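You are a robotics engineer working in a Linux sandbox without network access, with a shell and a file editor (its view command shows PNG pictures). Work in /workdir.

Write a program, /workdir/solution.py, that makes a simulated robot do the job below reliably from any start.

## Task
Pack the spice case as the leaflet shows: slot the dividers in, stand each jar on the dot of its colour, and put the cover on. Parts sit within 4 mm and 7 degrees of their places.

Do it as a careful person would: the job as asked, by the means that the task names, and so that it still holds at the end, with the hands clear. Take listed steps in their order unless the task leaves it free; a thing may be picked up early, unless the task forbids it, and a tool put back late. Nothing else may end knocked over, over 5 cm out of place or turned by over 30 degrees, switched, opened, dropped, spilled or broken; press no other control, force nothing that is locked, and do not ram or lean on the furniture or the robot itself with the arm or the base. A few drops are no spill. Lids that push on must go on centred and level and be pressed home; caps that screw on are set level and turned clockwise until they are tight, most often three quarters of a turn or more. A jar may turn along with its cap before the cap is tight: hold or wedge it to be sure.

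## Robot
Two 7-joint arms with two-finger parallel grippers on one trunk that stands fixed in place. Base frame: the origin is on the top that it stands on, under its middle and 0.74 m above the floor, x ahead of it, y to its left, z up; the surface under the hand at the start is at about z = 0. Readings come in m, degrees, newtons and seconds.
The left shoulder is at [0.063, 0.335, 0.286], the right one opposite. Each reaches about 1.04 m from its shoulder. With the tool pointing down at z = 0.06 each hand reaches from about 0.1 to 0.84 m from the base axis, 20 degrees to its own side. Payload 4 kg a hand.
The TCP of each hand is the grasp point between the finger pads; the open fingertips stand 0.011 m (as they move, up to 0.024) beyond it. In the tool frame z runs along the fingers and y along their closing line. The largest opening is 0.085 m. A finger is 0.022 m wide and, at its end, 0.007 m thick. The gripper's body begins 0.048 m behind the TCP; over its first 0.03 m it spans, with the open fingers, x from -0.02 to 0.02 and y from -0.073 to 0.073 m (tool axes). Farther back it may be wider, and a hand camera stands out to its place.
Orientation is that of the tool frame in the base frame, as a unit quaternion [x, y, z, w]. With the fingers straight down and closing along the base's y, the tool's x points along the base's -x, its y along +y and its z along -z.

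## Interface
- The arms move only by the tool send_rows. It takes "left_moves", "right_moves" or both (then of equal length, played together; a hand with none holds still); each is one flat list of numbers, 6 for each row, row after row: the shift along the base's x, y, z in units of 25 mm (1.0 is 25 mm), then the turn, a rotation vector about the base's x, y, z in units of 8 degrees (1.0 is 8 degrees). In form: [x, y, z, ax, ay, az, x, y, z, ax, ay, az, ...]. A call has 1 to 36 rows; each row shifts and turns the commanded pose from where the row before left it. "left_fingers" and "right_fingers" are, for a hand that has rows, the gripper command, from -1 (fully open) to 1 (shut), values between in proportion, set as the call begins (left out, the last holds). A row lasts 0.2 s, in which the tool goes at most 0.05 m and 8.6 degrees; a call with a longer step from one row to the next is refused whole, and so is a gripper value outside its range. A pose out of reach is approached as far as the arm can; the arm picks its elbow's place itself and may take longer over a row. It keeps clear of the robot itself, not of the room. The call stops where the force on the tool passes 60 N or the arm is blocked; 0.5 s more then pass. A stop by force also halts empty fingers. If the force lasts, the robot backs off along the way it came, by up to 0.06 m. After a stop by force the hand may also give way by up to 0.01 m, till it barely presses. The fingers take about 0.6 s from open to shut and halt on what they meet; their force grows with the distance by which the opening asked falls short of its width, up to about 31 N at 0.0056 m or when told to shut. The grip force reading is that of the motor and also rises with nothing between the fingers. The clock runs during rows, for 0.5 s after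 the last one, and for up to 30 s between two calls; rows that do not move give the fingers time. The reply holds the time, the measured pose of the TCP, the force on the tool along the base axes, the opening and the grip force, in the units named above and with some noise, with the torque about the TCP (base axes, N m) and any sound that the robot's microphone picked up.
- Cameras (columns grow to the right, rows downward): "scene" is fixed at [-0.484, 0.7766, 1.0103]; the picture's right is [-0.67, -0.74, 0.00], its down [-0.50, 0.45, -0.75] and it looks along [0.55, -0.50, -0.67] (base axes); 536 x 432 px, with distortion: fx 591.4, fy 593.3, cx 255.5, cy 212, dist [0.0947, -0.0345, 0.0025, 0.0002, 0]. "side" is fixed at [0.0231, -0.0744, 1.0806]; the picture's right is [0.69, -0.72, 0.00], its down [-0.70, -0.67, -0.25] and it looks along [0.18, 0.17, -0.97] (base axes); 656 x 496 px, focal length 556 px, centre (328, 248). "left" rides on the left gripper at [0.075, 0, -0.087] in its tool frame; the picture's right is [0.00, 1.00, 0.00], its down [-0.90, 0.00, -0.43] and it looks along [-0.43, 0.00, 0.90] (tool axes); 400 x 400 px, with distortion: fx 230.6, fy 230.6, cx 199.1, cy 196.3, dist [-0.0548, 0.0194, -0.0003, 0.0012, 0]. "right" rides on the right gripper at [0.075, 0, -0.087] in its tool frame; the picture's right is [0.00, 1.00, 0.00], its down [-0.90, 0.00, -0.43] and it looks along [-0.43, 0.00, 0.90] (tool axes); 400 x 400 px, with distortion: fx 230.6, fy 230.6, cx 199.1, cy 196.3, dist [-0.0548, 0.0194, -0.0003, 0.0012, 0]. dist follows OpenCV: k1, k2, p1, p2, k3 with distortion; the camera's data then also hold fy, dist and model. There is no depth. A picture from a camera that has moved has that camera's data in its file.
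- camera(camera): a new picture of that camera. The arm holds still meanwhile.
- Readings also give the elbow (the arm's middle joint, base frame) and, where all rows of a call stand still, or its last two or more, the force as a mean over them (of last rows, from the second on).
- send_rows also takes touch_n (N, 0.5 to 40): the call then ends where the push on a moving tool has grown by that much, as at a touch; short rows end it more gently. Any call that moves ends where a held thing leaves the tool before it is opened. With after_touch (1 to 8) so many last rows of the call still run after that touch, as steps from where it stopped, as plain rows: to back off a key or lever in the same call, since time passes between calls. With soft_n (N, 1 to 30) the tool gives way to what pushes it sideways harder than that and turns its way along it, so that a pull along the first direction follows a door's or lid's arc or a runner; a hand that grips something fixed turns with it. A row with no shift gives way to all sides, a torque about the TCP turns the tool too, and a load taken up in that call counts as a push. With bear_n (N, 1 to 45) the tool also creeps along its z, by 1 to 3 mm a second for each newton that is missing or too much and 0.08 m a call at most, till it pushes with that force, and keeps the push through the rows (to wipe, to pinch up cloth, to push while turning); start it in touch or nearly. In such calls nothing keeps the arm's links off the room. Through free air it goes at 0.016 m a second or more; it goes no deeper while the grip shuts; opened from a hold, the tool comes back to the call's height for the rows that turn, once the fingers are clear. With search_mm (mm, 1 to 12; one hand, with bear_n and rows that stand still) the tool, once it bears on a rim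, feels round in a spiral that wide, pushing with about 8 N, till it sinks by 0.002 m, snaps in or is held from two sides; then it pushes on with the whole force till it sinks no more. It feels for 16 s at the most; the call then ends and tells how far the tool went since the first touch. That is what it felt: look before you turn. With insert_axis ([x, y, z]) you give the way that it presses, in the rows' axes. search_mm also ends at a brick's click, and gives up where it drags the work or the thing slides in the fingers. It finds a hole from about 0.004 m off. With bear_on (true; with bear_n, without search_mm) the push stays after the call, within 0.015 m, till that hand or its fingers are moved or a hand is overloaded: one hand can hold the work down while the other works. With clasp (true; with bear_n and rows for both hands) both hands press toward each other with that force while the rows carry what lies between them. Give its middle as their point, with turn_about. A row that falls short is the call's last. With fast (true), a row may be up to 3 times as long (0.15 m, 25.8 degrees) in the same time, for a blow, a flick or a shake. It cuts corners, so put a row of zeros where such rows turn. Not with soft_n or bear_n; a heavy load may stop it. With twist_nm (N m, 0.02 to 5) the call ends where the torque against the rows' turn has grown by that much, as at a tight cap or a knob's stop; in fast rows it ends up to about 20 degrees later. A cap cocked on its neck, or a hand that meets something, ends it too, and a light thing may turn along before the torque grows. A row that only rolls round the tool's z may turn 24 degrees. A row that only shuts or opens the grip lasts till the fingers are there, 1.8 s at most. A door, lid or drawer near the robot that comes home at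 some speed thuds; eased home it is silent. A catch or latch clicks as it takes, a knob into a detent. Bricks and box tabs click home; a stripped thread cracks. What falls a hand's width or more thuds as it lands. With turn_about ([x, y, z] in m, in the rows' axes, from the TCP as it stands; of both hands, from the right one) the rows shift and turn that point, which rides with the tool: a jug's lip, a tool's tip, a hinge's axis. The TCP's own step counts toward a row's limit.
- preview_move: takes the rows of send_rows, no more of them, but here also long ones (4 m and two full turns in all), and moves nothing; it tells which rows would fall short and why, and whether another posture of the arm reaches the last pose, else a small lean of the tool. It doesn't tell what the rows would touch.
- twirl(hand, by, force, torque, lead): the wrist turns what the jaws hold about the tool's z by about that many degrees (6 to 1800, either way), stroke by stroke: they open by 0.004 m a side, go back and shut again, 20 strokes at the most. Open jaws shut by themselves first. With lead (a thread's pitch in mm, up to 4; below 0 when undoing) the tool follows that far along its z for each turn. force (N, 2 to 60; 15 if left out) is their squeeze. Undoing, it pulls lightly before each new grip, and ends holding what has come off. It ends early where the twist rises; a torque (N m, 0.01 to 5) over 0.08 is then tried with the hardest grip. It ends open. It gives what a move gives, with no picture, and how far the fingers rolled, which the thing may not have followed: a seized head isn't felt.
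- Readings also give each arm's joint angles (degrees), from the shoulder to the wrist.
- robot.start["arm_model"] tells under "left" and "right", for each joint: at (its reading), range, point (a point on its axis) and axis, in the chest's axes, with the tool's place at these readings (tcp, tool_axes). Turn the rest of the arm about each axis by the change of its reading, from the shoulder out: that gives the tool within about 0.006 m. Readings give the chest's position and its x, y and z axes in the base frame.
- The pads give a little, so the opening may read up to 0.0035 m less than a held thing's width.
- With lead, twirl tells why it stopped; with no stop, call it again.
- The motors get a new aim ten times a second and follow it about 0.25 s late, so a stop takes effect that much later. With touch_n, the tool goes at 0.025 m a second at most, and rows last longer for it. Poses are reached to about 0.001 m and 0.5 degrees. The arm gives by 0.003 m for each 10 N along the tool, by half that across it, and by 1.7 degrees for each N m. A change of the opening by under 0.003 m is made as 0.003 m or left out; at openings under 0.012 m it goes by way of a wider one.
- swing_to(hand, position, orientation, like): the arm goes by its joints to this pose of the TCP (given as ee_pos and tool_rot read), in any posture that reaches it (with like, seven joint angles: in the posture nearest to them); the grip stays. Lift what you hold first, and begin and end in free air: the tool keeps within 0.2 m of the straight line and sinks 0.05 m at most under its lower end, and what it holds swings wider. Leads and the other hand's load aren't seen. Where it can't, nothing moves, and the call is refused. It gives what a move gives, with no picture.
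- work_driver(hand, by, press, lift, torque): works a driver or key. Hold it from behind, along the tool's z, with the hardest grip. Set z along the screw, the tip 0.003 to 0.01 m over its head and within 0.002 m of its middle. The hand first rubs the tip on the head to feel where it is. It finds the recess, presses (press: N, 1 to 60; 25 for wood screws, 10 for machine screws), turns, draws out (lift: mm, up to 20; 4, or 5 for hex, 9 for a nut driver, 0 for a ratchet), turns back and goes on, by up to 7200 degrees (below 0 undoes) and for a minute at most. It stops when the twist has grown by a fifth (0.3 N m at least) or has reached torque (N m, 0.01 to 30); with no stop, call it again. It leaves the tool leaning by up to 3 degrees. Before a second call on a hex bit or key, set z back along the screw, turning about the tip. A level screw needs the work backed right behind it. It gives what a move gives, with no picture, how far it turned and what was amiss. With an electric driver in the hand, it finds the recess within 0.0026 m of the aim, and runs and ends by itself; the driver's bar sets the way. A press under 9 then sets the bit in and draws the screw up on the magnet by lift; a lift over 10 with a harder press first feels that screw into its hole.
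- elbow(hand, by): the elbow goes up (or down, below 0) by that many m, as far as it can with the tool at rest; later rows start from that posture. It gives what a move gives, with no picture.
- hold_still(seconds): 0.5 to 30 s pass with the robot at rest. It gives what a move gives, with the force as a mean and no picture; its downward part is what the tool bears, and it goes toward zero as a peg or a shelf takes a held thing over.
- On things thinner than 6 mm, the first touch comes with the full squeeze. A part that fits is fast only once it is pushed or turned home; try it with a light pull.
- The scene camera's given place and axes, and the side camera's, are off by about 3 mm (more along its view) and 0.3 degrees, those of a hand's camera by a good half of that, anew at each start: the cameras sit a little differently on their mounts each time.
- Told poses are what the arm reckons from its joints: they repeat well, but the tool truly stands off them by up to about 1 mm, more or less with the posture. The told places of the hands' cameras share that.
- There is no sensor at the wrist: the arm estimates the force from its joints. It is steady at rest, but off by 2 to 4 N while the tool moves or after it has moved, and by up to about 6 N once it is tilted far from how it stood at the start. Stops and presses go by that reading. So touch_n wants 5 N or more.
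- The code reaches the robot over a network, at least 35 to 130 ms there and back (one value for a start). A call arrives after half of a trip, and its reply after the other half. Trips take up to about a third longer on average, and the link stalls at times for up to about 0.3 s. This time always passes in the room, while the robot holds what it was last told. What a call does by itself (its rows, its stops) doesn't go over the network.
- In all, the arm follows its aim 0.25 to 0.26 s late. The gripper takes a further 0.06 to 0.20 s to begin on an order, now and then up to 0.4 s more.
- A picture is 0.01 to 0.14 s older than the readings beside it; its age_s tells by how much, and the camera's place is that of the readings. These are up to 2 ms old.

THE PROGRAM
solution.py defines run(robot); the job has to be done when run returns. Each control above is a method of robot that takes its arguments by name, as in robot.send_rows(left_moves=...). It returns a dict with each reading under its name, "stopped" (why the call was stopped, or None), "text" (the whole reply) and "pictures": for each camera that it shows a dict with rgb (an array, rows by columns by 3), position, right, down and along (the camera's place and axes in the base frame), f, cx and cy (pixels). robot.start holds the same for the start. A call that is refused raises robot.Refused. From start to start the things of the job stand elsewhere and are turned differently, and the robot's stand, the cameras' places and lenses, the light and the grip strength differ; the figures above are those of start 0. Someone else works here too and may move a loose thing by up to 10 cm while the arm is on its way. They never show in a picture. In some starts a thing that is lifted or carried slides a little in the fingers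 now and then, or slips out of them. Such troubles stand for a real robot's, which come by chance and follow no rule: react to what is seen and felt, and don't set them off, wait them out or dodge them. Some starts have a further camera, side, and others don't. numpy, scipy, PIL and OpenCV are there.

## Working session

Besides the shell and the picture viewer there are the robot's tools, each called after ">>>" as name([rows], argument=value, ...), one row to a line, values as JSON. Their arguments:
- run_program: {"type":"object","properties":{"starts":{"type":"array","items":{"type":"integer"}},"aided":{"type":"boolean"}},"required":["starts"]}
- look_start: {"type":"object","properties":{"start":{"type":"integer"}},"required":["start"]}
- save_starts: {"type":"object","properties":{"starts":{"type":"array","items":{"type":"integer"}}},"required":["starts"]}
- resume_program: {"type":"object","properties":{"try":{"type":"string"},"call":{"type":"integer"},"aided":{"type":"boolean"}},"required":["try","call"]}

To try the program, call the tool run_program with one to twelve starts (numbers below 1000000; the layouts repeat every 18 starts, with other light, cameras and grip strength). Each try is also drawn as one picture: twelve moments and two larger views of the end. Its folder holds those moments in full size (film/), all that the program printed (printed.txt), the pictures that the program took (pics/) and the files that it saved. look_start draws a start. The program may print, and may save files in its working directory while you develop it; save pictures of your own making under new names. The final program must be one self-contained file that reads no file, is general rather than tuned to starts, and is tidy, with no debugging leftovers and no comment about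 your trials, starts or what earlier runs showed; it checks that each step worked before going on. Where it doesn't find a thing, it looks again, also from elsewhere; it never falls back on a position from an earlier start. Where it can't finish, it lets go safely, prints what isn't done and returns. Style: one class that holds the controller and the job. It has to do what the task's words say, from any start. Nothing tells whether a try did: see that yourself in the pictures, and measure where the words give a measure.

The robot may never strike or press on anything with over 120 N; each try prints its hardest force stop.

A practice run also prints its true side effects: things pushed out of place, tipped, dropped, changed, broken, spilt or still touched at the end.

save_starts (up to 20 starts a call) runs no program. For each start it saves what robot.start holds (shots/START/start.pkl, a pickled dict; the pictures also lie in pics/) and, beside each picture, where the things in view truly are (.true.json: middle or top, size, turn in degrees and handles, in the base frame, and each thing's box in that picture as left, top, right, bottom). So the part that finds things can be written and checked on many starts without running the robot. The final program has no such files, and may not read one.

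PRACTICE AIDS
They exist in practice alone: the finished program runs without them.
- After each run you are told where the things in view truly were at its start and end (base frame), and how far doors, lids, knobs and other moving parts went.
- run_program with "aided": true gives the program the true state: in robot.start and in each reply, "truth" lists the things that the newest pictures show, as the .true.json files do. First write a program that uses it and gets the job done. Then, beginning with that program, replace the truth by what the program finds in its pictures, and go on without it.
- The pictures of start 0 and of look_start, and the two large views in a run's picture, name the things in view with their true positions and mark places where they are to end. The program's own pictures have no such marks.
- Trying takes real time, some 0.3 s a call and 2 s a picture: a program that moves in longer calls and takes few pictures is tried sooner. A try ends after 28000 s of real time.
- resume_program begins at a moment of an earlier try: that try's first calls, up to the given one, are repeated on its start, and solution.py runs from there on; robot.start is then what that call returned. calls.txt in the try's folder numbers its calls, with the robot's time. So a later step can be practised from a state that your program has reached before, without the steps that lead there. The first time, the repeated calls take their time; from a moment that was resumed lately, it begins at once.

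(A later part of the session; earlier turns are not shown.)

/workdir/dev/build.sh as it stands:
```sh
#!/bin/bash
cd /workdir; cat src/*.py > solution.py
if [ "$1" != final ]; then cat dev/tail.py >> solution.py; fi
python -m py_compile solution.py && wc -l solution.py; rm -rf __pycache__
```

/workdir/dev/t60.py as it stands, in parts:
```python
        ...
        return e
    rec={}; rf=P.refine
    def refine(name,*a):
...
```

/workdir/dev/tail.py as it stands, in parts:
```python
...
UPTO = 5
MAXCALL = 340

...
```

```bash
cd /workdir/dev; sed -i 's/^    rec={}; rf=P.refine/    P.overview=qs; rec={}; rf=P.refine/' t60.py; export OMP_NUM_THREADS=1; (timeout 3400 python t60.py 0 2 > /tmp/a0.txt 2>&1 &) ; (timeout 3400 python t60.py 1 2 > /tmp/a1.txt 2>&1 &); sleep 120; cat /tmp/a0.txt /tmp/a1.txt; cd ..; sed -i 's/MAXCALL = 340/MAXCALL = 1100/' dev/tail.py; dev/build.sh
```

```text
7211 11 [] [0.8  0.46]
7209 9 [] [0.71 0.66]
7207 7 [] [0.8  0.55]
7205 5 [] [0.8  0.46]
7203 3 [] [0.7  0.66]
7210 10 [] [0.8  0.55]
7208 8 [] [0.71 0.66]
7206 6 [] [0.8  0.56]
7204 4 [] [0.7  0.66]
7202 2 [] [0.77 0.6 ]
1998 solution.py
```

>>> run_program(starts=[7210,6028,6034,6005], aided=true)

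```text
start 7210: the program ran to its end; ended at 695 s after 441 calls; force stops 0; side effects: none; picture: runs/045_start7210/film.png
truly, at the start (base frame, m): spice case middle [0.297, -0.005, 0.025], turned 165.0 degrees; long divider middle [0.308, 0.311, 0.031], turned -94.0 degrees; cross divider middle [0.243, 0.384, 0.031], turned -94.0 degrees; cross divider middle [0.233, 0.248, 0.031], turned -94.0 degrees; turmeric jar middle [0.375, -0.437, 0.035], turned -77.0 degrees; paprika jar middle [0.239, -0.453, 0.035], turned -48.0 degrees; mint jar middle [0.444, 0.091, 0.035], turned -2.0 degrees; salt jar middle [0.124, -0.053, 0.035], turned -47.0 degrees; pepper jar middle [0.091, 0.094, 0.035], turned 156.0 degrees; sumac jar middle [0.258, -0.195, 0.044], turned 151.0 degrees; spice case cover middle [0.411, 0.303, 0.047], turned -94.0 degrees; spice case leaflet middle [0.605, 0.02, 0.133], turned -90.0 degrees; jar board middle [0.329, -0.26, 0.005], turned -90.0 degrees; divider board middle [0.343, 0.308, 0.013], turned -94.0 degrees
truly, at the end (base frame, m): spice case middle [0.297, -0.006, 0.025], turned 164.0 degrees; long divider middle [0.297, -0.005, 0.026], turned 164.0 degrees; cross divider middle [0.27, 0.002, 0.026], turned -105.0 degrees; cross divider middle [0.324, -0.013, 0.026], turned -106.0 degrees; turmeric jar middle [0.344, -0.049, 0.039], turned -3.0 degrees; paprika jar middle [0.289, -0.034, 0.039], turned -4.0 degrees; mint jar middle [0.234, -0.018, 0.039], turned -32.0 degrees; salt jar middle [0.359, 0.006, 0.039], turned -62.0 degrees; pepper jar middle [0.304, 0.022, 0.039], turned 170.0 degrees; sumac jar middle [0.25, 0.037, 0.039], turned 180.0 degrees; spice case cover middle [0.297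, -0.007, 0.065], turned 164.0 degrees; divider board middle [0.342, 0.308, 0.013], turned -94.0 degrees; jar board middle [0.329, -0.26, 0.005], turned -90.0 degrees; teal t-shirt middle [0.364, 0.604, 0.04], its own corners (two of the hem, then the upper outer ends) [[0.424, 0.63, 0.005], [0.373, 0.583, 0.005], [0.257, 0.616, 0.005], [0.339, 0.644, 0.005]], the middle of its top edge [0.348, 0.623, 0.083], 17% lying open; clothes basket middle [0.345, 0.592, 0.045], turned -90.0 degrees
The case is packed.

start 6028: the program ran to its end; ended at 795 s after 507 calls; force stops 0; side effects: none; picture: runs/045_start6028/film.png
truly, at the start (base frame, m): spice case middle [0.341, -0.085, 0.025], turned -86.0 degrees; long divider middle [0.301, 0.26, 0.031], turned -85.0 degrees; cross divider middle [0.226, 0.322, 0.031], turned -85.0 degrees; cross divider middle [0.237, 0.187, 0.031], turned -85.0 degrees; turmeric jar middle [0.206, -0.483, 0.044], turned -23.0 degrees; paprika jar middle [0.09, 0.025, 0.035], turned -14.0 degrees; mint jar middle [0.142, -0.396, 0.025], turned 88.0 degrees; salt jar middle [0.459, -0.277, 0.044], turned -91.0 degrees; pepper jar middle [0.443, -0.366, 0.044], turned -174.0 degrees; sumac jar middle [0.015, -0.095, 0.035], turned 153.0 degrees; spice case cover middle [0.454, 0.305, 0.047], turned -77.0 degrees; spice case leaflet middle [0.605, -0.03, 0.133], turned -90.0 degrees; jar board middle [0.337, -0.364, 0.005], turned -90.0 degrees
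truly, at the end (base frame, m): spice case middle [0.34, -0.085, 0.025], turned -86.0 degrees; long divider middle [0.34, -0.085, 0.026], turned -86.0 degrees; cross divider middle [0.341, -0.114, 0.026], turned -176.0 degrees; cross divider middle [0.338, -0.056, 0.026], turned -176.0 degrees; turmeric jar middle [0.365, -0.025, 0.039], turned 41.0 degrees; paprika jar middle [0.369, -0.084, 0.039], turned -10.0 degrees; mint jar middle [0.372, -0.138, 0.039], turned -37.0 degrees; salt jar middle [0.309, -0.03, 0.039], turned -65.0 degrees; pepper jar middle [0.312, -0.087, 0.039], turned -126.0 degrees; sumac jar middle [0.314, -0.144, 0.039], turned 96.0 degrees; spice case cover middle [0.34, -0.085, 0.065], turned -86.0 degrees; jar board middle [0.337, -0.364, 0.005], turned -90.0 degrees; divider board middle [0.335, 0.263, 0.013], turned -85.0 degrees; teal t-shirt middle [0.364, 0.554, 0.04], its own corners (two of the hem, then the upper outer ends) [[0.424, 0.58, 0.005], [0.373, 0.533, 0.005], [0.257, 0.566, 0.005], [0.339, 0.594, 0.005]], the middle of its top edge [0.348, 0.573, 0.083], 17% lying open; clothes basket middle [0.345, 0.542, 0.045], turned -90.0 degrees
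The case is packed.

start 6034: the program ran to its end; ended at 603 s after 409 calls; force stops 0; side effects: none; picture: runs/045_start6034/film.png
truly, at the start (base frame, m): spice case middle [0.36, -0.1, 0.025], turned -95.0 degrees; long divider middle [0.308, 0.217, 0.031], turned -87.0 degrees; cross divider middle [0.235, 0.282, 0.031], turned -87.0 degrees; cross divider middle [0.241, 0.146, 0.031], turned -87.0 degrees; turmeric jar middle [0.298, -0.483, 0.044], turned 24.0 degrees; paprika jar middle [0.196, -0.401, 0.044], turned -11.0 degrees; mint jar middle [0.438, -0.564, 0.039], turned -135.0 degrees; salt jar middle [0.118, -0.176, 0.035], turned 131.0 degrees; pepper jar middle [0.342, -0.304, 0.044], turned 176.0 degrees; sumac jar middle [0.583, -0.376, 0.035], turned 48.0 degrees; spice case cover middle [0.487, 0.263, 0.046], turned 4.0 degrees; spice case leaflet middle [0.605, -0.08, 0.133], turned -90.0 degrees; jar board middle [0.332, -0.389, 0.005], turned -97.0 degrees; divider board middle [0.343, 0.219, 0.013], turned -87.0 degrees
truly, at the end (base frame, m): spice case middle [0.361, -0.1, 0.025], turned -95.0 degrees; long divider middle [0.361, -0.099, 0.026], turned -95.0 degrees; cross divider middle [0.364, -0.07, 0.026], turned 175.0 degrees; cross divider middle [0.358, -0.127, 0.026], turned 175.0 degrees; turmeric jar middle [0.394, -0.045, 0.039], turned 93.0 degrees; paprika jar middle [0.389, -0.101, 0.039], turned 29.0 degrees; mint jar middle [0.383, -0.157, 0.039], turned -65.0 degrees; salt jar middle [0.336, -0.04, 0.039], turned 111.0 degrees; pepper jar middle [0.333, -0.096, 0.039], turned -144.0 degrees; sumac jar middle [0.325, -0.154, 0.039], turned 88.0 degrees; spice case cover middle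 [0.36, -0.1, 0.065], turned -95.0 degrees; teal t-shirt middle [0.364, 0.504, 0.04], its own corners (two of the hem, then the upper outer ends) [[0.424, 0.53, 0.005], [0.373, 0.483, 0.005], [0.257, 0.516, 0.005], [0.339, 0.544, 0.005]], the middle of its top edge [0.348, 0.523, 0.083], 17% lying open; jar board middle [0.332, -0.389, 0.005], turned -97.0 degrees; clothes basket middle [0.345, 0.492, 0.045], turned -90.0 degrees; divider board middle [0.343, 0.219, 0.013], turned -87.0 degrees; spice case leaflet middle [0.605, -0.08, 0.133], turned -90.0 degrees
The case is packed.

start 6005: the program ran to its end; ended at 619 s after 423 calls; force stops 0; side effects: none; picture: runs/045_start6005/film.png
truly, at the start (base frame, m): spice case middle [0.297, 0.177, 0.025], turned 7.0 degrees; long divider middle [0.286, 0.408, 0.031], turned -87.0 degrees; cross divider middle [0.212, 0.472, 0.031], turned -87.0 degrees; cross divider middle [0.22, 0.336, 0.031], turned -87.0 degrees; turmeric jar middle [0.399, -0.297, 0.044], turned 102.0 degrees; paprika jar middle [0.477, -0.211, 0.044], turned 8.0 degrees; mint jar middle [0.316, -0.39, 0.035], turned -55.0 degrees; salt jar middle [0.255, -0.06, 0.044], turned 24.0 degrees; pepper jar middle [0.369, -0.043, 0.044], turned -133.0 degrees; sumac jar middle [0.351, 0.04, 0.035], turned 162.0 degrees; spice case cover middle [0.477, 0.451, 0.045], turned 92.0 degrees; spice case leaflet middle [0.602, 0.111, 0.133], turned -89.0 degrees; jar board middle [0.345, -0.17, 0.005], turned -90.0 degrees; divider board middle [0.321, 0.41, 0.013], turned -87.0 degrees; teal t-shirt middle [0.364, 0.704, 0.04], its own corners (two of the hem, then the upper outer ends) [[0.424, 0.73, 0.005], [0.373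, 0.683, 0.005], [0.257, 0.716, 0.005], [0.339, 0.744, 0.005]], the middle of its top edge [0.348, 0.723, 0.083], 17% lying open; clothes basket middle [0.345, 0.692, 0.045], turned -90.0 degrees
truly, at the end (base frame, m): spice case middle [0.297, 0.178, 0.025], turned 7.0 degrees; long divider middle [0.297, 0.178, 0.026], turned -173.0 degrees; cross divider middle [0.326, 0.182, 0.026], turned 97.0 degrees; cross divider middle [0.269, 0.174, 0.026], turned -83.0 degrees; turmeric jar middle [0.237, 0.199, 0.039], turned 170.0 degrees; paprika jar middle [0.294, 0.208, 0.039], turned 60.0 degrees; mint jar middle [0.351, 0.214, 0.039], turned 28.0 degrees; salt jar middle [0.244, 0.142, 0.039], turned 31.0 degrees; pepper jar middle [0.301, 0.15, 0.039], turned -111.0 degrees; sumac jar middle [0.357, 0.157, 0.039], turned 170.0 degrees; spice case cover middle [0.297, 0.178, 0.065], turned 7.0 degrees; divider board middle [0.319, 0.41, 0.013], turned -87.0 degrees; jar board middle [0.345, -0.17, 0.005], turned -90.0 degrees; spice case leaflet middle [0.602, 0.111, 0.133], turned -89.0 degrees; clothes basket middle [0.345, 0.692, 0.045], turned -90.0 degrees; teal t-shirt middle [0.364, 0.704, 0.04], its own corners (two of the hem, then the upper outer ends) [[0.424, 0.73, 0.005], [0.373, 0.683, 0.005], [0.257, 0.716, 0.005], [0.339, 0.744, 0.005]], the middle of its top edge [0.348, 0.723, 0.083], 17% lying open
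The case is packed.
```

```bash
cd /workdir; ps aux | grep t60 | head; wc -l /tmp/a0.txt /tmp/a1.txt; cat /tmp/a0.txt /tmp/a1.txt | grep -v "\[\] " | head -60
```

```text
agent    28939  0.0  0.0   7696  3268 ?        S    05:51   0:00 timeout 3400 python t60.py 0 2
agent    28941  0.0  0.0   7696  3268 ?        S    05:51   0:00 timeout 3400 python t60.py 1 2
agent    29148  0.0  0.0   4320  2664 ?        S    06:09   0:00 grep t60
  34 /tmp/a0.txt
  33 /tmp/a1.txt
  67 total
193 13 ['pepper off 19'] [0.76 0.51]
6039 9 ['pepper MISSING'] [0.7  0.66]
3613 13 ['pepper off 23'] [0.76 0.5 ]
169 7 ['leaflet off 11'] [0.8  0.56]
```

```bash
cd /workdir; ls; ls runs | tail -20; cat dev/build.sh; cat dev/t60.py
```

```text
corpus
dev
pics
runs
shots
solution.py
src
src_v0
src_v1
src_v10
src_v2
src_v3
src_v4
src_v5
src_v6
src_v7
src_v8
src_v9
start0
truth.txt
view
041_start6040
041_start6047
041_start6052
042_start7200
042_start7201
042_start7202
042_start7203
042_start7204
042_start7205
043_start7206
043_start7207
043_start7208
043_start7209
043_start7210
043_start7211
044_start7210
045_start6005
045_start6028
045_start6034
045_start7210
#!/bin/bash
cd /workdir; cat src/*.py > solution.py
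if [ "$1" != final ]; then cat dev/tail.py >> solution.py; fi
python -m py_compile solution.py && wc -l solution.py; rm -rf __pycache__
from off import *
k,n=map(int,sys.argv[1:3])
files=sorted(glob.glob('/workdir/corpus/*.pkl'),key=lambda f:-int(os.path.basename(f)[:-4]))
if len(sys.argv)>3: files=[f for f in files if os.path.basename(f)[:-4] in sys.argv[3:]]
res={}
for f in files[k::n]:
    sh,tr=pickle.load(open(f,'rb')); s=int(os.path.basename(f)[:-4])
    P=blank(); qs=[dev(P,p) for p in sh]
    for h in HANDS: P.calibrate(h,[q for q in qs if q.hand==h])
    def err(name,pose):
        key={"case":"spice case","cover":"spice case cover","rack":"divider board","basket":"clothes basket","tray":"jar board","leaflet":"spice case leaflet"}.get(name,"cross divider" if name in CROSS else name+" jar" if name in JARS else name)
        ts=[t for t in tr if t['name']==key]
        if not ts: return 0
        h={"case":.025,"cover":.0375,"rack":.0125,"basket":.045,"tray":.0045}.get(name,.035 if name in JARS else .022)
        pt=(0.0965,0,0.133) if name=='leaflet' else (0,0,h)
        e=min(norm(apply(pose,[pt])[0]-t['centre']) for t in ts)
        if name in DIVIDERS and pose[2,2]<0.98: e+=1
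        if name=='rack' and abs(wrap(heading(pose[:3,0])-ts[0]['yaw']))>5: e+=1
        return e
    P.overview=qs; rec={}; rf=P.refine
    def refine(name,*a):
        g=rf(name,*a); rec.setdefault(name,[]).append((float(g.quality),float(g.colour),bool(g.likely),float(err(name,g.pose)))); return g
    P.refine=refine
    for name in [x for x in THINGS if x not in DIVIDERS]+[LONG,*CROSS]: P.find(name,qs)
    out=[]
    for name in THINGS:
        if name not in P.things: out.append(name+' MISSING')
        elif err(name,P.things[name])>0.009 or name in DIVIDERS and not P.in_slot(name,P.things[name]): out.append('%s off %.0f'%(name,err(name,P.things[name])*1000))
    dots=None
    if 'case' in P.things:
        dots=P.read_dots(qs); order=tuple(sorted(P.cells,key=lambda j:(P.cells[j][1],P.cells[j][0])))
        if order not in (('mint','paprika','turmeric','sumac','pepper','salt'),('salt','pepper','sumac','turmeric','paprika','mint')): out.append('DOTS '+str(order))
        if not dots: out.append('dots unsure')
    res[s]=dict(rec=rec,edge=[P.table_edge(1),P.table_edge(-1)])
    print(s,s%18,out,np.round(res[s]['edge'],3),flush=True)
    pickle.dump(res,open(f'/tmp/t60_{k}.pkl','wb'))
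```

```bash
cd /workdir; for r in runs/045_*; do echo == $r; grep -E "SEARCH|REVIEW|SLIPPED|FAILED|NO PLAN|ASKEW" $r/log.txt | head; grep -c hold_still $r/calls.txt; done; cat src/a_head.py
```

```text
== runs/045_start6005
0
== runs/045_start6028
237  370 NO PLAN mint 24
345  545 REVIEW salt [ 0.46 -0.28  0.04]
0
== runs/045_start6034
346  514   lower 0 7 FAILED
0
== runs/045_start7210
160  258 REVIEW turmeric [ 0.37 -0.44  0.03]
0
"""Packs the spice case: dividers in, each jar on the dot of its colour, cover on.

Poses are 4 x 4 matrices in the base frame; lengths are in metres, angles in degrees.
A thing's own frame has its origin in the middle of its bottom, x along its length and z up.
"""
import itertools
from collections import Counter
from types import SimpleNamespace

import cv2
import numpy as np
from numpy.linalg import inv, norm
from scipy.ndimage import gaussian_filter
from scipy.optimize import linear_sum_assignment
from scipy.spatial import KDTree
from scipy.spatial.transform import Rotation

HANDS = ("left", "right")
OTHER = {"left": "right", "right": "left"}
SIDE = {"left": 1, "right": -1}
UP = np.array([0.0, 0.0, 1.0])

# The robot: largest opening, TCP to wrist, the arm's two links, and a posture with the elbow up.
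OPEN = 0.085
WRIST = 0.309
UPPER_ARM = 0.4208
FOREARM = 0.3143
POSTURE = [-15, 5, 0, 100, 0, 75, -45]
# Hands and loads cross the table above this height.
CRUISE = 0.105

# The case: pitch of its cells, and heights of its floor, its rim, the packed jars and the cover's lower edge.
CELL = 0.057
FLOOR = 0.004
RIM = 0.05
CAPS = 0.074
COVER_SEAT = 0.0275
CELLS = [(i * CELL, j * CELL) for j in (0.5, -0.5) for i in (1, 0, -1)]

LONG = "long divider"
CROSS = ("first cross divider", "second cross divider")
DIVIDERS = (*CROSS, LONG)
HALF_LENGTH = {LONG: 0.083, **dict.fromkeys(CROSS, 0.0545)}
JARS = ("mint", "paprika", "turmeric", "sumac", "pepper", "salt")
# The leaflet's steps; within a step the order is free.
STEPS = ((LONG,), CROSS, JARS[:3], JARS[3:], ("cover",))
# The rack is the board with slots in which the dividers come, the tray the plain board for the jars.
THINGS = ("leaflet", "case", "cover", "rack", "tray", "basket", LONG, *CROSS, *JARS)
SLOTS = {LONG: [(0, -0.035, 0.009)], **dict.fromkeys(CROSS, [(-0.068, -0.105, 0.009), (0.068, -0.105, 0.009)])}

# Where the hands look from to see the whole table: target, distance, heading and slope of the view.
SURVEY = {"left": [((0.37, 0.48, 0), 0.44, 70, 30), ((0.27, 0.4, 0), 0.42, 200, 30),
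                   ((0.27, 0.2, 0), 0.4, 195, 32), ((0.42, 0.3, 0), 0.45, -90, 12),
                   ((0.35, 0.03, 0), 0.42, -90, 18)],
          "right": [((0.25, -0.15, 0), 0.44, 105, 30), ((0.4, -0.3, 0), 0.44, -135, 30),
                    ((0.25, -0.2, 0), 0.44, -90, 30), ((0.35, -0.4, 0), 0.44, -45, 30),
                    ((0.4, -0.45, 0), 0.44, -150, 30)]}
TABLE = (-0.05, 0.75, -0.75, 0.75)

# Middle and tolerance of log(red / green) and log(blue / green) against the table top,
# and of the log brightness against the bright parts of the picture.
COLOURS = {"mint": ((-0.82, -0.3, -0.6), (0.36, 0.36, 1.6)),
           "paprika": ((1.08, 0.1, -0.4), (0.52, 0.36, 1.6)),
           "turmeric": ((0.15, -1.5, -0.2), (0.28, 0.85, 1.5)),
           "sumac": ((0.5, 1.02, -0.8), (0.36, 0.45, 1.5)),
           "pepper": ((-0.1, 0.32, -2.0), (0.25, 0.3, 1.0)),
           "salt": ((-0.72, 0.9, -0.6), (0.34, 0.3, 1.5)),
           "teal": ((-0.7, 0.4, -0.8), (0.25, 0.17, 1.2)),
           "walnut": ((0.2, -0.14, -0.7), (0.12, 0.2, 0.9)),
           "birch": ((0.05, -0.1, -0.7), (0.14, 0.2, 1.2)),
           "white": ((-0.13, 0.28, 0.15), (0.1, 0.12, 0.45)),
           "cream": ((-0.11, 0.21, -0.1), (0.09, 0.1, 0.5)),
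           "grey": ((-0.21, 0.33, -0.7), (0.12, 0.15, 0.95)),
           "table": ((0, 0, -0.2), (0.13, 0.22, 0.8)),
           "ground": ((-0.07, 0.12, -0.2), (0.3, 0.45, 1.0))}


def shift(x=0.0, y=0.0, z=0.0):
    pose = np.eye(4)
    pose[:3, 3] = x, y, z
    return pose


def turn(x=0.0, y=0.0, z=0.0):
    pose = np.eye(4)
    pose[:3, :3] = cv2.Rodrigues(np.radians([x, y, z]))[0]
    return pose


def apply(pose, points):
    return np.asarray(points) @ np.swapaxes(pose[..., :3, :3], -1, -2) + pose[..., None, :3, 3]


def rotvec(pose):
    return Rotation.from_matrix(pose[..., :3, :3]).as_rotvec(degrees=True)


def unit(vectors):
    return vectors / np.maximum(norm(vectors, axis=-1, keepdims=True), 1e-9)


def angle(a, b):
    return np.degrees(np.arccos(np.clip((a * b).sum(-1), -1, 1)))


def swing(a, b):
    """The shortest rotation vector that turns direction a into direction b."""
    return unit(np.cross(a, b)) * angle(a, b)[..., None]


def heading(vectors):
    return np.degrees(np.arctan2(vectors[..., 1], vectors[..., 0]))


def wrap(degrees):
    return (degrees + 180) % 360 - 180


def near(a, b, distance, degrees):
    return norm(a[:3, 3] - b[:3, 3]) < distance and norm(rotvec(a @ inv(b))) < degrees


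def middle(pose):
    """A point inside a thing."""
    return apply(pose, [(0, 0, 0.03)])[0]


def excess(value, scale):
    """A cost that begins where a value passes zero."""
    return (np.maximum(value, 0) / scale) ** 2


def loop(corners):
    return list(zip(corners, corners[1:] + corners[:1]))


def rectangle(x, y, z):
    return [(x, y, z), (-x, y, z), (-x, -y, z), (x, -y, z)]


def box_edges(x, y, low, high):
    bottom, top = rectangle(x, y, low), rectangle(x, y, high)
    return loop(bottom) + loop(top) + list(zip(bottom, top))


def circle(radius, z, x=0.0, y=0.0, count=28):
    return [(x + radius * np.cos(a), y + radius * np.sin(a), z) for a in np.arange(count) * 2 * np.pi / count]


def fingertip(opening):
    """How far the fingertips stand beyond the TCP."""
    return 0.024 - 0.013 * (opening / OPEN) ** 2.4


DOWN = turn(y=180)
UPSIDE_DOWN = shift(z=0.044) @ turn(x=180)
CAMERA_MOUNT = shift(0.075, 0, -0.0872) @ turn(y=-25.5) @ turn(z=90)
HOME = {hand: shift(0.35, SIDE[hand] * 0.36, 0.3) @ turn(z=180 + SIDE[hand] * 60) @ DOWN for hand in HANDS}


class Packer:
    """Sees with the hand cameras, plans for both arms and packs the case."""

    def __init__(self, robot):
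        self.robot = robot
        self.random = np.random.default_rng(0)
        self.things = {}  # poses of the loose things that have been found
        self.sources = {}  # the pictures in which each was found
        self.packed = {}  # poses of the packed things in the case's frame
        self.skew = dict.fromkeys(CROSS, 0)  # how far each cross divider stands askew
        self.cells = {}  # each jar's place in the case's frame
        self.load = None  # what a hand holds, and how
        self.watched = None  # the pose of the holding hand that the free hand is watching
        self.overview = []  # the latest pictures of the whole table
        self.first_overview = []
        self.edge = dict.fromkeys(HANDS, 0.5)  # how far the table reaches on each side
        self.fences = []  # solids that fill the room beside the table
        self.cleared = Counter()  # how often one thing has been moved for the sake of another
        self.missed = []  # tool poses at which a grasp has failed
        self.shapes = {name: self.shape(name) for name in (*THINGS, "pads") if name != "case"}
        self.shapes["case"] = self.case_shape()
        self.grips = {name: self.kinds_of_grip(name) for step in STEPS for name in step}
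        self.mount = {hand: CAMERA_MOUNT for hand in HANDS}
        self.table = {hand: np.array([0.19, -0.4, 0]) for hand in HANDS}
        self.tool, self.width, self.elbow, self.joints = {}, {}, {}, {}
        self.note(robot.start)
        model = robot.start["arm_model"]
        self.shoulder = {hand: np.add(robot.start["chest position"], model[hand]["point"][1]) for hand in HANDS}
        self.roll_sense = {hand: -np.sign(np.dot(model[hand]["axis"][6], model[hand]["tool_axes"][2]))
                           for hand in HANDS}
```

```bash
cd /workdir; cat src/b_see.py
```

```text
    # ------------------------------------------------------------------ shapes

    @staticmethod
    def shape(name):
        """A thing in its own frame: solids (boxes and cylinders), edges, round sides and groups of colour marks."""
        def marked(look, points):
            return [(look, point) for point in points]

        solids, edges, sides, marks = [], [], [], []
        if name == "cover":
            solids = [(shift(z=0.0238), (0.092, 0.0635, 0.0238)), (shift(z=0.06), (0.03, 0.003, 0.014))]
            edges = box_edges(0.0918, 0.0633, 0, 0.0476) + loop(rectangle(0.028, 0.003, 0.074))[::2]
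            edges += loop(rectangle(0.035, 0.003, 0.0476))
            marks = [marked("teal", rectangle(0.085, 0.056, 0.047) + rectangle(0.085, 0.02, 0.047)
                            + rectangle(0.03, 0.056, 0.047) + rectangle(0.085, 0.056, 0.008)),
                     marked("no teal", rectangle(0.11, 0.03, 0.025) + rectangle(0.05, 0.082, 0.025)
                            + [(x, 0, 0.064) for x in (-0.02, -0.01, 0, 0.01, 0.02)])]
        elif name == "leaflet":
            slope = turn(y=28.4)
            solids = [(slope @ shift(0.003, 0, 0.15), (0.003, 0.21, 0.151)), (shift(0.13, 0, 0.06), (0.06, 0.21, 0.06))]
            edges = loop(list(apply(slope @ shift(z=0.15) @ turn(y=90), rectangle(0.15, 0.21, 0))))
            heights = (0.008, 0.1, 0.2)
            marks = [marked("white", apply(slope, [(0, y, z) for y in (-0.2, -0.1, 0, 0.1, 0.2) for z in heights])),
                     marked("no white", [(-0.02, y, 0) for y in (-0.15, -0.05, 0.05, 0.15)]
                            + list(apply(slope, [(0, y, z) for y in (-0.23, 0.23) for z in heights])))]
        elif name == "basket":
            solids, edges = [(shift(z=0.045), (0.145, 0.11, 0.045))], box_edges(0.145, 0.11, 0, 0.09)[:8]
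            marks = [marked("cream", [(x, -0.106, z) for x in (-0.12, -0.06, 0) for z in (0.05, 0.08)])]
        elif name in ("rack", "tray"):
            solids, edges = [(shift(z=0.004), (0.135, 0.14, 0.004))], loop(rectangle(0.135, 0.14, 0.009))
            marks = [marked("grey", [(x, y, 0.005)
                                     for x in (-0.12, -0.06, 0, 0.06, 0.12) for y in (-0.125, -0.06, -0.01, 0.125)]),
                     marked("no grey", rectangle(0.15, 0.1, 0) + rectangle(0.15, 0.03, 0) + rectangle(0.07, 0.155, 0))]
            if name == "rack":
                marks.insert(0, [])
                for slot, half in zip(SLOTS[LONG] + SLOTS[CROSS[0]], (0.05, 0.033, 0.033)):
                    solids.append((shift(*slot) @ shift(z=0.008), (half, 0.008, 0.008)))
                    edges += list(apply(shift(*slot), box_edges(half, 0.008, 0, 0.016)[4:]))
                    marks[0] += marked("birch", [np.add(slot, (x * half, 0, 0.034)) for x in (-1.3, -0.5, 0.5, 1.3)])
        elif name == "pads":
            for s in (-1, 1):
                edges += [((0.0102, s * 0.0432, 0.0085), (0.0102, s * 0.049, 0.0085)),
                          ((0.0072, s * 0.04235, 0.0105), (-0.005, s * 0.04235, 0.0105)),
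                          ((-0.0108, s * 0.0425, 0.0035), (-0.0108, s * 0.0425, -0.0225)),
                          ((0.0112, s * 0.0489, 0.0045), (0.0112, s * 0.0489, -0.0235)),
                          ((0.0112, s * 0.04375, 0.0045), (0.0112, s * 0.04375, -0.0235)),
                          ((0.0112, s * 0.044, -0.0266), (0.0112, s * 0.0485, -0.0266))]
        elif name in DIVIDERS:
            half = HALF_LENGTH[name]
            solids = [(shift(z=0.022), (half, 0.0015, 0.022))]
            notches = [(x, 0.024, 0.04) for x in (-CELL / 2, CELL / 2)] if name == LONG else [(0, 0.004, 0.02)]
            edges = box_edges(half, 0.0015, 0, 0.044)
            edges += [((x + dx, y, low), (x + dx, y, high))
                      for x, low, high in notches for dx in (-0.002, 0.002) for y in (-0.0015, 0.0015)]
            marks = [marked("birch",
                            [(x, 0, z) for x in np.linspace(0.008 - half, half - 0.008, 6) for z in (0.02, 0.036)])]
        else:
            solids = [(shift(z=0.0235), (0.025, 0.021)), (shift(z=0.046), (0.021, 0.0025)),
                      (shift(z=0.06), (0.018, 0.01))]
            rings = [(0.01645, 0.07), (0.018, 0.0687), (0.018, 0.0528)]
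            rings += [(0.025, z) for z in (0.0444, 0.041, 0.0075, 0.003)]
            for radius, z in rings:
                edges += loop(circle(radius, z))
            sides = [(0.025, 0.004, 0.044), (0.018, 0.054, 0.068)]
            marks = [marked(name, circle(0.011, 0.063, count=7) + circle(0.017, 0.036, count=3)
                            + circle(0.017, 0.01, count=3)),
                     marked("no " + name, circle(0.045, 0.035, count=8) + circle(0.034, 0.07, count=4))]
            if name == "pepper":
                marks.append(marked("ground", circle(0.05, 0.01, count=8)))
        return SimpleNamespace(solids=solids, edges=np.array(edges), sides=sides, marks=marks)

    def case_shape(self):
        """The case together with its dots and what is packed in it."""
        solids = [(shift(s * 0.0858, 0, RIM / 2), (0.00175, 0.059, RIM / 2)) for s in (-1, 1)]
        solids += [(shift(0, s * 0.0573, RIM / 2), (0.0875, 0.00175, RIM / 2)) for s in (-1, 1)]
        solids += [(shift(z=FLOOR / 2), (0.0875, 0.059, FLOOR / 2))] + self.solids(self.packed)
        outer = box_edges(0.0875, 0.059, 0, RIM)
        edges = outer[:4] + outer[8:] + loop(rectangle(0.0862, 0.0577, RIM)) + box_edges(0.084, 0.0555, FLOOR, RIM)
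        for name in set(DIVIDERS) & set(self.packed):
            edges += list(apply(self.packed[name], self.shapes[name].edges))
        walls = rectangle(0.085, 0.03, 0.03) + rectangle(0.06, 0.056, 0.03) + rectangle(0.02, 0.056, 0.03)
        dots = []
        for look, cell in self.cells.items() or [("dot", cell) for cell in CELLS]:
            edges += loop(circle(0.0165, FLOOR, *cell, 20))
            look, height = (look, CAPS - 0.005) if look in self.packed else ("deep " + look, FLOOR)
            dots += [(look, point) for point in circle(0.009, height, *cell, 3)]
        return SimpleNamespace(solids=solids, edges=np.array(edges), sides=[],
                               marks=[[("walnut", point) for point in walls], dots])

    @staticmethod
    def hand_balls(opening):
        """Balls (x, y, z, radius) in the tool frame that cover the wrist, the camera and the fingers."""
        end, half = fingertip(opening), opening / 2
        balls = [(0, 0, -z, 0.042) for z in (0.125, 0.16, 0.2, 0.24, 0.28, 0.32)]
        balls += [(0.083, 0, -0.1, 0.022), (0.055, 0, -0.115, 0.014), (-0.04, 0, -0.097, 0.025), (0, 0, -0.07, 0.024)]
        for s in (-1, 1):
            balls += [(x, s * (half + 0.0035), end - z, 0.004) for x in (-0.007, 0.007) for z in (0.004, 0.012)]
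            balls += [(x, s * (half + 0.007), end - 0.024, 0.007) for x in (-0.004, 0.004)]
            balls += [(x, s * (half + 0.016), end - 0.047, 0.013) for x in (-0.006, 0.006)]
            balls += [(0, s * (0.036 + 0.22 * opening), end - 0.07, 0.02), (0, s * 0.05, -0.075, 0.02),
                      (0.06, s * 0.025, -0.157, 0.025)]
        return np.array(balls)

    @staticmethod
    def hand_solids(tool, opening):
        """Solids that cover the wrist, the camera and the fingers."""
        end, half = fingertip(opening), opening / 2
        solids = [(shift(z=-0.078), (0.022, 0.062, 0.032)), (shift(z=-0.24), (0.045, 0.14)),
                  (shift(0.0675, 0, -0.1315), (0.0375, 0.05, 0.0535)), (shift(-0.035, 0, -0.097), (0.03, 0.025, 0.025))]
        for s in (-1, 1):
            solids += [(shift(0, s * (half + 0.0045), end - 0.019), (0.0115, 0.005, 0.0195)),
                       (shift(0, s * (half + 0.012), end - 0.03), (0.009, 0.007, 0.018)),
                       (shift(0, s * (half * 0.8 + 0.03), end - 0.062), (0.02, 0.026, 0.024))]
        return [(tool @ place, size) for place, size in solids]

    def solids(self, poses):
        return [(pose @ place, size) for name, pose in poses.items() for place, size in self.shapes[name].solids]

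    @staticmethod
    def gap(points, solids):
        """How far each point lies outside the nearest solid."""
        gap = np.full(points.shape[:-1], np.inf)
        for pose, size in solids:
            local = np.abs((points - pose[:3, 3]) @ pose[:3, :3])
            if len(size) == 2:
                local = np.stack([norm(local[..., :2], axis=-1), local[..., 2]], -1)
            over = local - size
            gap = np.minimum(gap, norm(np.maximum(over, 0), axis=-1) + np.minimum(over.max(-1), 0))
        return gap

    # ------------------------------------------------------------------ pictures

    def develop(self, hand, shot):
        """An undistorted picture in log colours, with the tool's pose and both grippers' solids."""
        lens = np.array([[shot["f"], 0, shot["cx"] - 0.5], [0, shot["f"], shot["cy"] - 0.5], [0, 0, 1]])
        taken = lens.copy()
        taken[1, 1] = shot.get("fy", shot["f"])
        maps = cv2.initUndistortRectifyMap(taken, np.array(shot.get("dist", np.zeros(5))), None, lens,
                                           shot["rgb"].shape[1::-1], cv2.CV_32FC1)
        rgb = cv2.remap(shot["rgb"].astype(np.float32), *maps, cv2.INTER_CUBIC, borderMode=cv2.BORDER_REPLICATE).clip(0)
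        axes = Rotation.from_matrix(np.array([shot["right"], shot["down"], shot["along"]]).T).as_matrix()
        self.tool[hand][:3, :3] = axes @ CAMERA_MOUNT[:3, :3].T
        level = np.log(cv2.GaussianBlur(rgb, (0, 0), 1.0) + 4)
        bright = level.max(-1) - np.percentile(level[:len(level) // 2].max(-1), 80)
        tone = cv2.GaussianBlur(rgb, (0, 0), 0.6)
        picture = SimpleNamespace(
            hand=hand, tool=self.tool[hand].copy(), focal=shot["f"], centre=lens[:2, 2],
            size=np.array(rgb.shape[1::-1]), tone=2.5 * tone - 1.5 * tone.mean(-1, keepdims=True), matches={},
            colour=np.dstack([level[..., 0] - level[..., 1], level[..., 2] - level[..., 1], bright]).astype(np.float16),
            grippers=sum((self.hand_solids(self.tool[h], self.width[h]) for h in HANDS), []))
        pixels = np.dstack(np.meshgrid(*(np.arange(1.5, n, 4) for n in picture.size)))
        rays = np.dstack([(pixels - picture.centre) / picture.focal, np.ones(pixels.shape[:2])])
        eye = self.eye(picture)
        clear = ~self.hidden(eye[:3, 3], apply(eye, rays.reshape(-1, 3)), picture.grippers, 0.002)
        picture.clear = cv2.resize(clear.reshape(rays.shape[:2]).astype(np.uint8), rgb.shape[1::-1])
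        return picture

    def eye(self, picture):
        return picture.tool @ self.mount[picture.hand]

    def project(self, picture, points):
        """Pixels of points, their depths, and which of them fall inside the picture."""
        local = apply(inv(self.eye(picture)), points)
        depth = np.maximum(local[..., 2], 1e-3)
        pixels = local[..., :2] / depth[..., None] * picture.focal + picture.centre
        return pixels, depth, (depth > 0.04) & ((pixels > 3) & (pixels < picture.size - 4)).all(-1)

    def match(self, picture, look):
        """How well each pixel fits a look, from 0 to 255: a colour, any dot's colour, a dark slit, or their absence."""
        if look.startswith("no "):
            return 255 - self.match(picture, look[3:])
        if look == "dot":
            return np.max([self.match(picture, jar) for jar in JARS], 0)
        if look == "slit" and look not in picture.matches:
            depth = cv2.morphologyEx(np.log(picture.tone.mean(-1).clip(0) + 10), cv2.MORPH_BLACKHAT, np.ones((7, 7)))
            picture.matches[look] = cv2.dilate((depth * 600 - 40).clip(0, 255).astype(np.uint8), np.ones((3, 3)))
        if look not in picture.matches:
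            colour, tolerance = COLOURS[look]
            apart = (((picture.colour - self.table[picture.hand] - colour) / tolerance) ** 2).sum(-1)
            picture.matches[look] = (255.5 / (1 + apart ** 3)).astype(np.uint8)
        return picture.matches[look]

    @staticmethod
    def grain(picture):
        """For each pixel a complex number: the square of the direction across its edge, scaled by how plain that is."""
        if "grain" not in picture.matches:
            slope = cv2.Sobel(picture.tone, -1, 1, 0, scale=1 / 8) + 1j * cv2.Sobel(picture.tone, -1, 0, 1, scale=1 / 8)
            power = (np.abs(slope) ** 2).sum(-1) + (0.05 * (picture.tone.mean(-1) + 25)) ** 2
            picture.matches["grain"] = gaussian_filter((slope ** 2).sum(-1) / power, 0.7) * picture.clear
        return picture.matches["grain"]

    @staticmethod
    def hidden(eye, points, solids, margin):
        """Which points lie behind solids that are grown by a margin."""
        blocked = np.zeros(len(points), bool)
        for pose, size in solids:
            start, ray = (eye - pose[:3, 3]) @ pose[:3, :3], (points - eye) @ pose[:3, :3] + 1e-9
            half = np.array((size[0],) * (3 - len(size)) + tuple(size)) + margin
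            a, b = (-half - start) / ray, (half - start) / ray
            enter, leave = np.minimum(a, b).max(1), np.maximum(a, b).min(1)
            if len(size) == 2:
                square = (ray[:, :2] ** 2).sum(1)
                nearest = -(ray[:, :2] @ start[:2]) / square
                root = np.sqrt(np.maximum(nearest ** 2 - (start[:2] @ start[:2] - half[0] ** 2) / square, 0))
                enter, leave = np.maximum(enter, nearest - root), np.minimum(leave, nearest + root)
            blocked |= (enter < leave) & (enter < 1) & (enter > 0)
        return blocked

    # ------------------------------------------------------------------ fitting shapes to edges

    def outline(self, name, pose, picture, others):
        """Points on the edges of a thing that the picture can show, and their directions."""
        shape, eye = self.shapes[name], self.eye(picture)[:3, 3]
        edges = list(shape.edges)
        local = apply(inv(pose), [eye])[0]
        for (radius, low, high), s in itertools.product(shape.sides, (-1, 1)):
            if norm(local[:2]) > radius:
                a = np.radians(heading(local)) + s * np.arccos(radius / norm(local[:2]))
                edges.append([(radius * np.cos(a), radius * np.sin(a), z) for z in (low, high)])
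        edges = apply(pose, np.array(edges))
        spans = edges[:, 1] - edges[:, 0]
        spacing = 4 * norm(pose[:3, 3] - eye) / picture.focal
        counts = np.ceil(norm(spans, axis=1) / spacing).astype(int)
        which = np.repeat(np.arange(len(edges)), counts)
        points = edges[which, 0] + spans[which] * np.concatenate([(np.arange(n) + 0.5) / n for n in counts])[:, None]
        steps = spans[which] / counts[which, None]
        keep = self.project(picture, points)[2] & ~self.hidden(eye, points, self.solids({name: pose}), -0.0004)
        if name != "pads":
            keep[keep] = ~self.hidden(eye, points[keep], picture.grippers + self.solids(others), 0.001)
        return points[keep], steps[keep]

    def edge_data(self, name, pose, picture, others, reach):
        """Per outline point: the offsets and strengths of the picture's edges across it, and
        how many pixels the point moves across its edge for each metre that it moves in space."""
        points, steps = self.outline(name, pose, picture, others)
        if len(points) < 3:
            return None
        pixels, depth, _ = self.project(picture, points)
        along = self.project(picture, points + steps)[0] - pixels
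        weight = np.minimum(norm(along, axis=1) / 4, 1)
        along = unit(along)
        across = along[:, ::-1] * (-1, 1)
        offsets = np.arange(-reach - 1.5, reach + 1.6, 0.5)
        lines = [(pixels + k * along)[:, None] + offsets[:, None] * across[:, None] for k in (-1.5, 0, 1.5)]
        profile = sum(cv2.remap(picture.tone, line.astype(np.float32), None, cv2.INTER_LINEAR,
                                borderMode=cv2.BORDER_REPLICATE) for line in lines) / 3
        slope = norm(profile[:, 3:] - profile[:, :-3], axis=-1) / 1.5
        before, here, after = slope[:, :-2], slope[:, 1:-1], slope[:, 2:]
        faint = 0.06 * (profile[:, 2:-3].mean(-1) + 25)
        peaks = np.where((here > before) & (here >= after), here ** 2 / (here ** 2 + faint ** 2), 0)
        places = offsets[2:-3] + 0.25 + 0.25 * (after - before) / np.maximum(2 * here - before - after, 1e-6)
        best = np.argsort(-peaks, axis=1)[:, :2 + int(reach / 2.5)]
        tilt = -(across * (pixels - picture.centre)).sum(1) / picture.focal
        gain = np.column_stack([across, tilt]) @ self.eye(picture)[:3, :3].T * (picture.focal / depth)[:, None]
        return SimpleNamespace(points=points, gain=gain, weight=weight, strength=np.take_along_axis(peaks, best, 1),
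                               offset=np.take_along_axis(places, best, 1).clip(-reach - 1, reach + 1))

    @staticmethod
    def guess(name, pose, spread, axes):
        """A thing's pose with its uncertainty: three shifts and three turns, along the given axes."""
        return SimpleNamespace(name=name, prior=pose, pose=pose, axes=axes, spread=np.array(spread, float),
                               change=np.zeros(6), quality=0.0, seen=0.0)

    @staticmethod
    def nudge(guess, change):
        guess.change = guess.change + change
        step = guess.change * guess.spread
        guess.pose = guess.axes @ shift(*step[:3]) @ turn(*step[3:]) @ inv(guess.axes) @ guess.prior

    @staticmethod
    def slopes(guess, data):
        """Pixels that each outline point moves for one spread of each of the guess's six freedoms."""
        axes = guess.axes[:3, :3]
        moment = np.cross(data.points - guess.axes[:3, 3], data.gain)
        return np.hstack([data.gain @ axes, np.radians(moment @ axes)]) * guess.spread

    def snap(self, guess, pictures, others):
        """Searches within the guess's uncertainty for the pose whose outline meets the most edges."""
        nearest = min(norm(self.eye(p)[:3, 3] - guess.pose[:3, 3]) / p.focal for p in pictures)
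        doubt = 2.5 * guess.spread[:3].max() + 0.0015 * guess.spread[3:].max()
        reach = float(np.clip(np.ceil(doubt / nearest), 4, 22))
        found = [d for d in (self.edge_data(guess.name, guess.pose, p, others, reach) for p in pictures) if d]
        if not found:
            return
        slopes = np.vstack([self.slopes(guess, d) for d in found])
        offset = np.vstack([d.offset for d in found])
        strength = np.vstack([d.strength * d.weight[:, None] for d in found])
        grid = np.arange(-reach - 3, reach + 3, 0.25, dtype=np.float32)
        apart = (grid[:, None] - offset[:, None].astype(np.float32)) ** 2
        pool = np.zeros((1, 6))
        for width in (reach, reach / 2, 3.0, 1.8, 1.1, 0.7):
            scatter = np.linalg.cholesky(inv(slopes.T @ slopes / len(slopes) * 3 / width ** 2 + np.eye(6) * 0.7))
            offspring = np.repeat(pool, 1200 // len(pool), 0) + self.random.normal(size=(1200, 6)) @ scatter.T
            pool = np.vstack([pool, offspring])
            table = (strength[:, None] / (1 + apart / (0.5 + 0.25 * width) ** 2)).max(-1)
            cells = ((pool @ slopes.T - grid[0]) * 4 + 0.5).astype(int).clip(0, len(grid) - 1)
            score = table[np.arange(len(table)), cells].sum(1) - ((pool + guess.change) ** 2).sum(1)
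            pool = pool[np.argsort(-score)[:30]]
        self.nudge(guess, pool[0])

    def polish(self, guesses, pictures, others):
        """Fits all guesses together by least squares; every picture but the first may be a little out of place."""
        size = 6 * len(guesses) + 3 * len(pictures)
        slack = np.zeros((len(pictures), 3))
        for width in (1.5, 1.1, 0.8, 0.8):
            normal = np.eye(size)
            pull = -np.concatenate([g.change for g in guesses] + [slack.ravel()])
            for i, guess in enumerate(guesses):
                scene = {**others, **{g.name: g.pose for g in guesses if g is not guess}}
                met = guess.seen = 0.0
                for j, picture in enumerate(pictures):
                    data = self.edge_data(guess.name, guess.pose, picture, scene, 4)
                    if not data:
                        continue
                    give = -data.gain * (0.0 if j == 0 else 0.0003 if picture.hand == pictures[0].hand else 0.001)
                    rows = np.zeros((len(give), size))
                    rows[:, 6 * i:6 * i + 6] = self.slopes(guess, data)
                    rows[:, 6 * len(guesses) + 3 * j:][:, :3] = give
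                    miss = data.offset - (give @ slack[j])[:, None]
                    fit = data.strength / (1 + (miss / width) ** 2) ** 2
                    miss, fit = np.take_along_axis(miss, fit.argmax(1)[:, None], 1)[:, 0], fit.max(1) * data.weight
                    normal += (rows.T * fit) @ rows
                    pull += (rows.T * fit) @ miss
                    met, guess.seen = met + np.sqrt(fit * data.weight).sum(), guess.seen + data.weight.sum()
                guess.quality = met / (guess.seen + 3)
            step = 1.3 * np.linalg.solve(normal, pull)
            slack += step[6 * len(guesses):].reshape(-1, 3)
            for i, guess in enumerate(guesses):
                self.nudge(guess, step[6 * i:6 * i + 6])

    def fit(self, guesses, pictures, others):
        for guess in guesses:
            self.snap(guess, pictures, {**others, **{g.name: g.pose for g in guesses if g is not guess}})
        self.polish(guesses, pictures, others)
        return guesses

    def calibrate(self, hand, pictures):
        """Takes the table's colour as the camera's reference, and finds its true mount from the open finger pads."""
        colours = np.vstack([p.colour[:p.size[1] // 2:3, ::3].reshape(-1, 3) for p in pictures]).astype(float)
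        wood = (np.abs(colours - (0.22, -0.42, 0)) < (0.2, 0.32, 0.45)).all(1)
        self.table[hand] = np.median(colours[wood], axis=0) * (1, 1, 0)
        steady = [SimpleNamespace(**{**vars(p), "tool": np.eye(4)}) for p in pictures]
        pads = self.guess("pads", np.eye(4), (0.002, 0.002, 0.002, 0.2, 0.2, 0.2), shift(*CAMERA_MOUNT[:3, 3]))
        self.fit([pads], steady, {})
        self.mount[hand] = inv(pads.pose) @ self.mount[hand]
```

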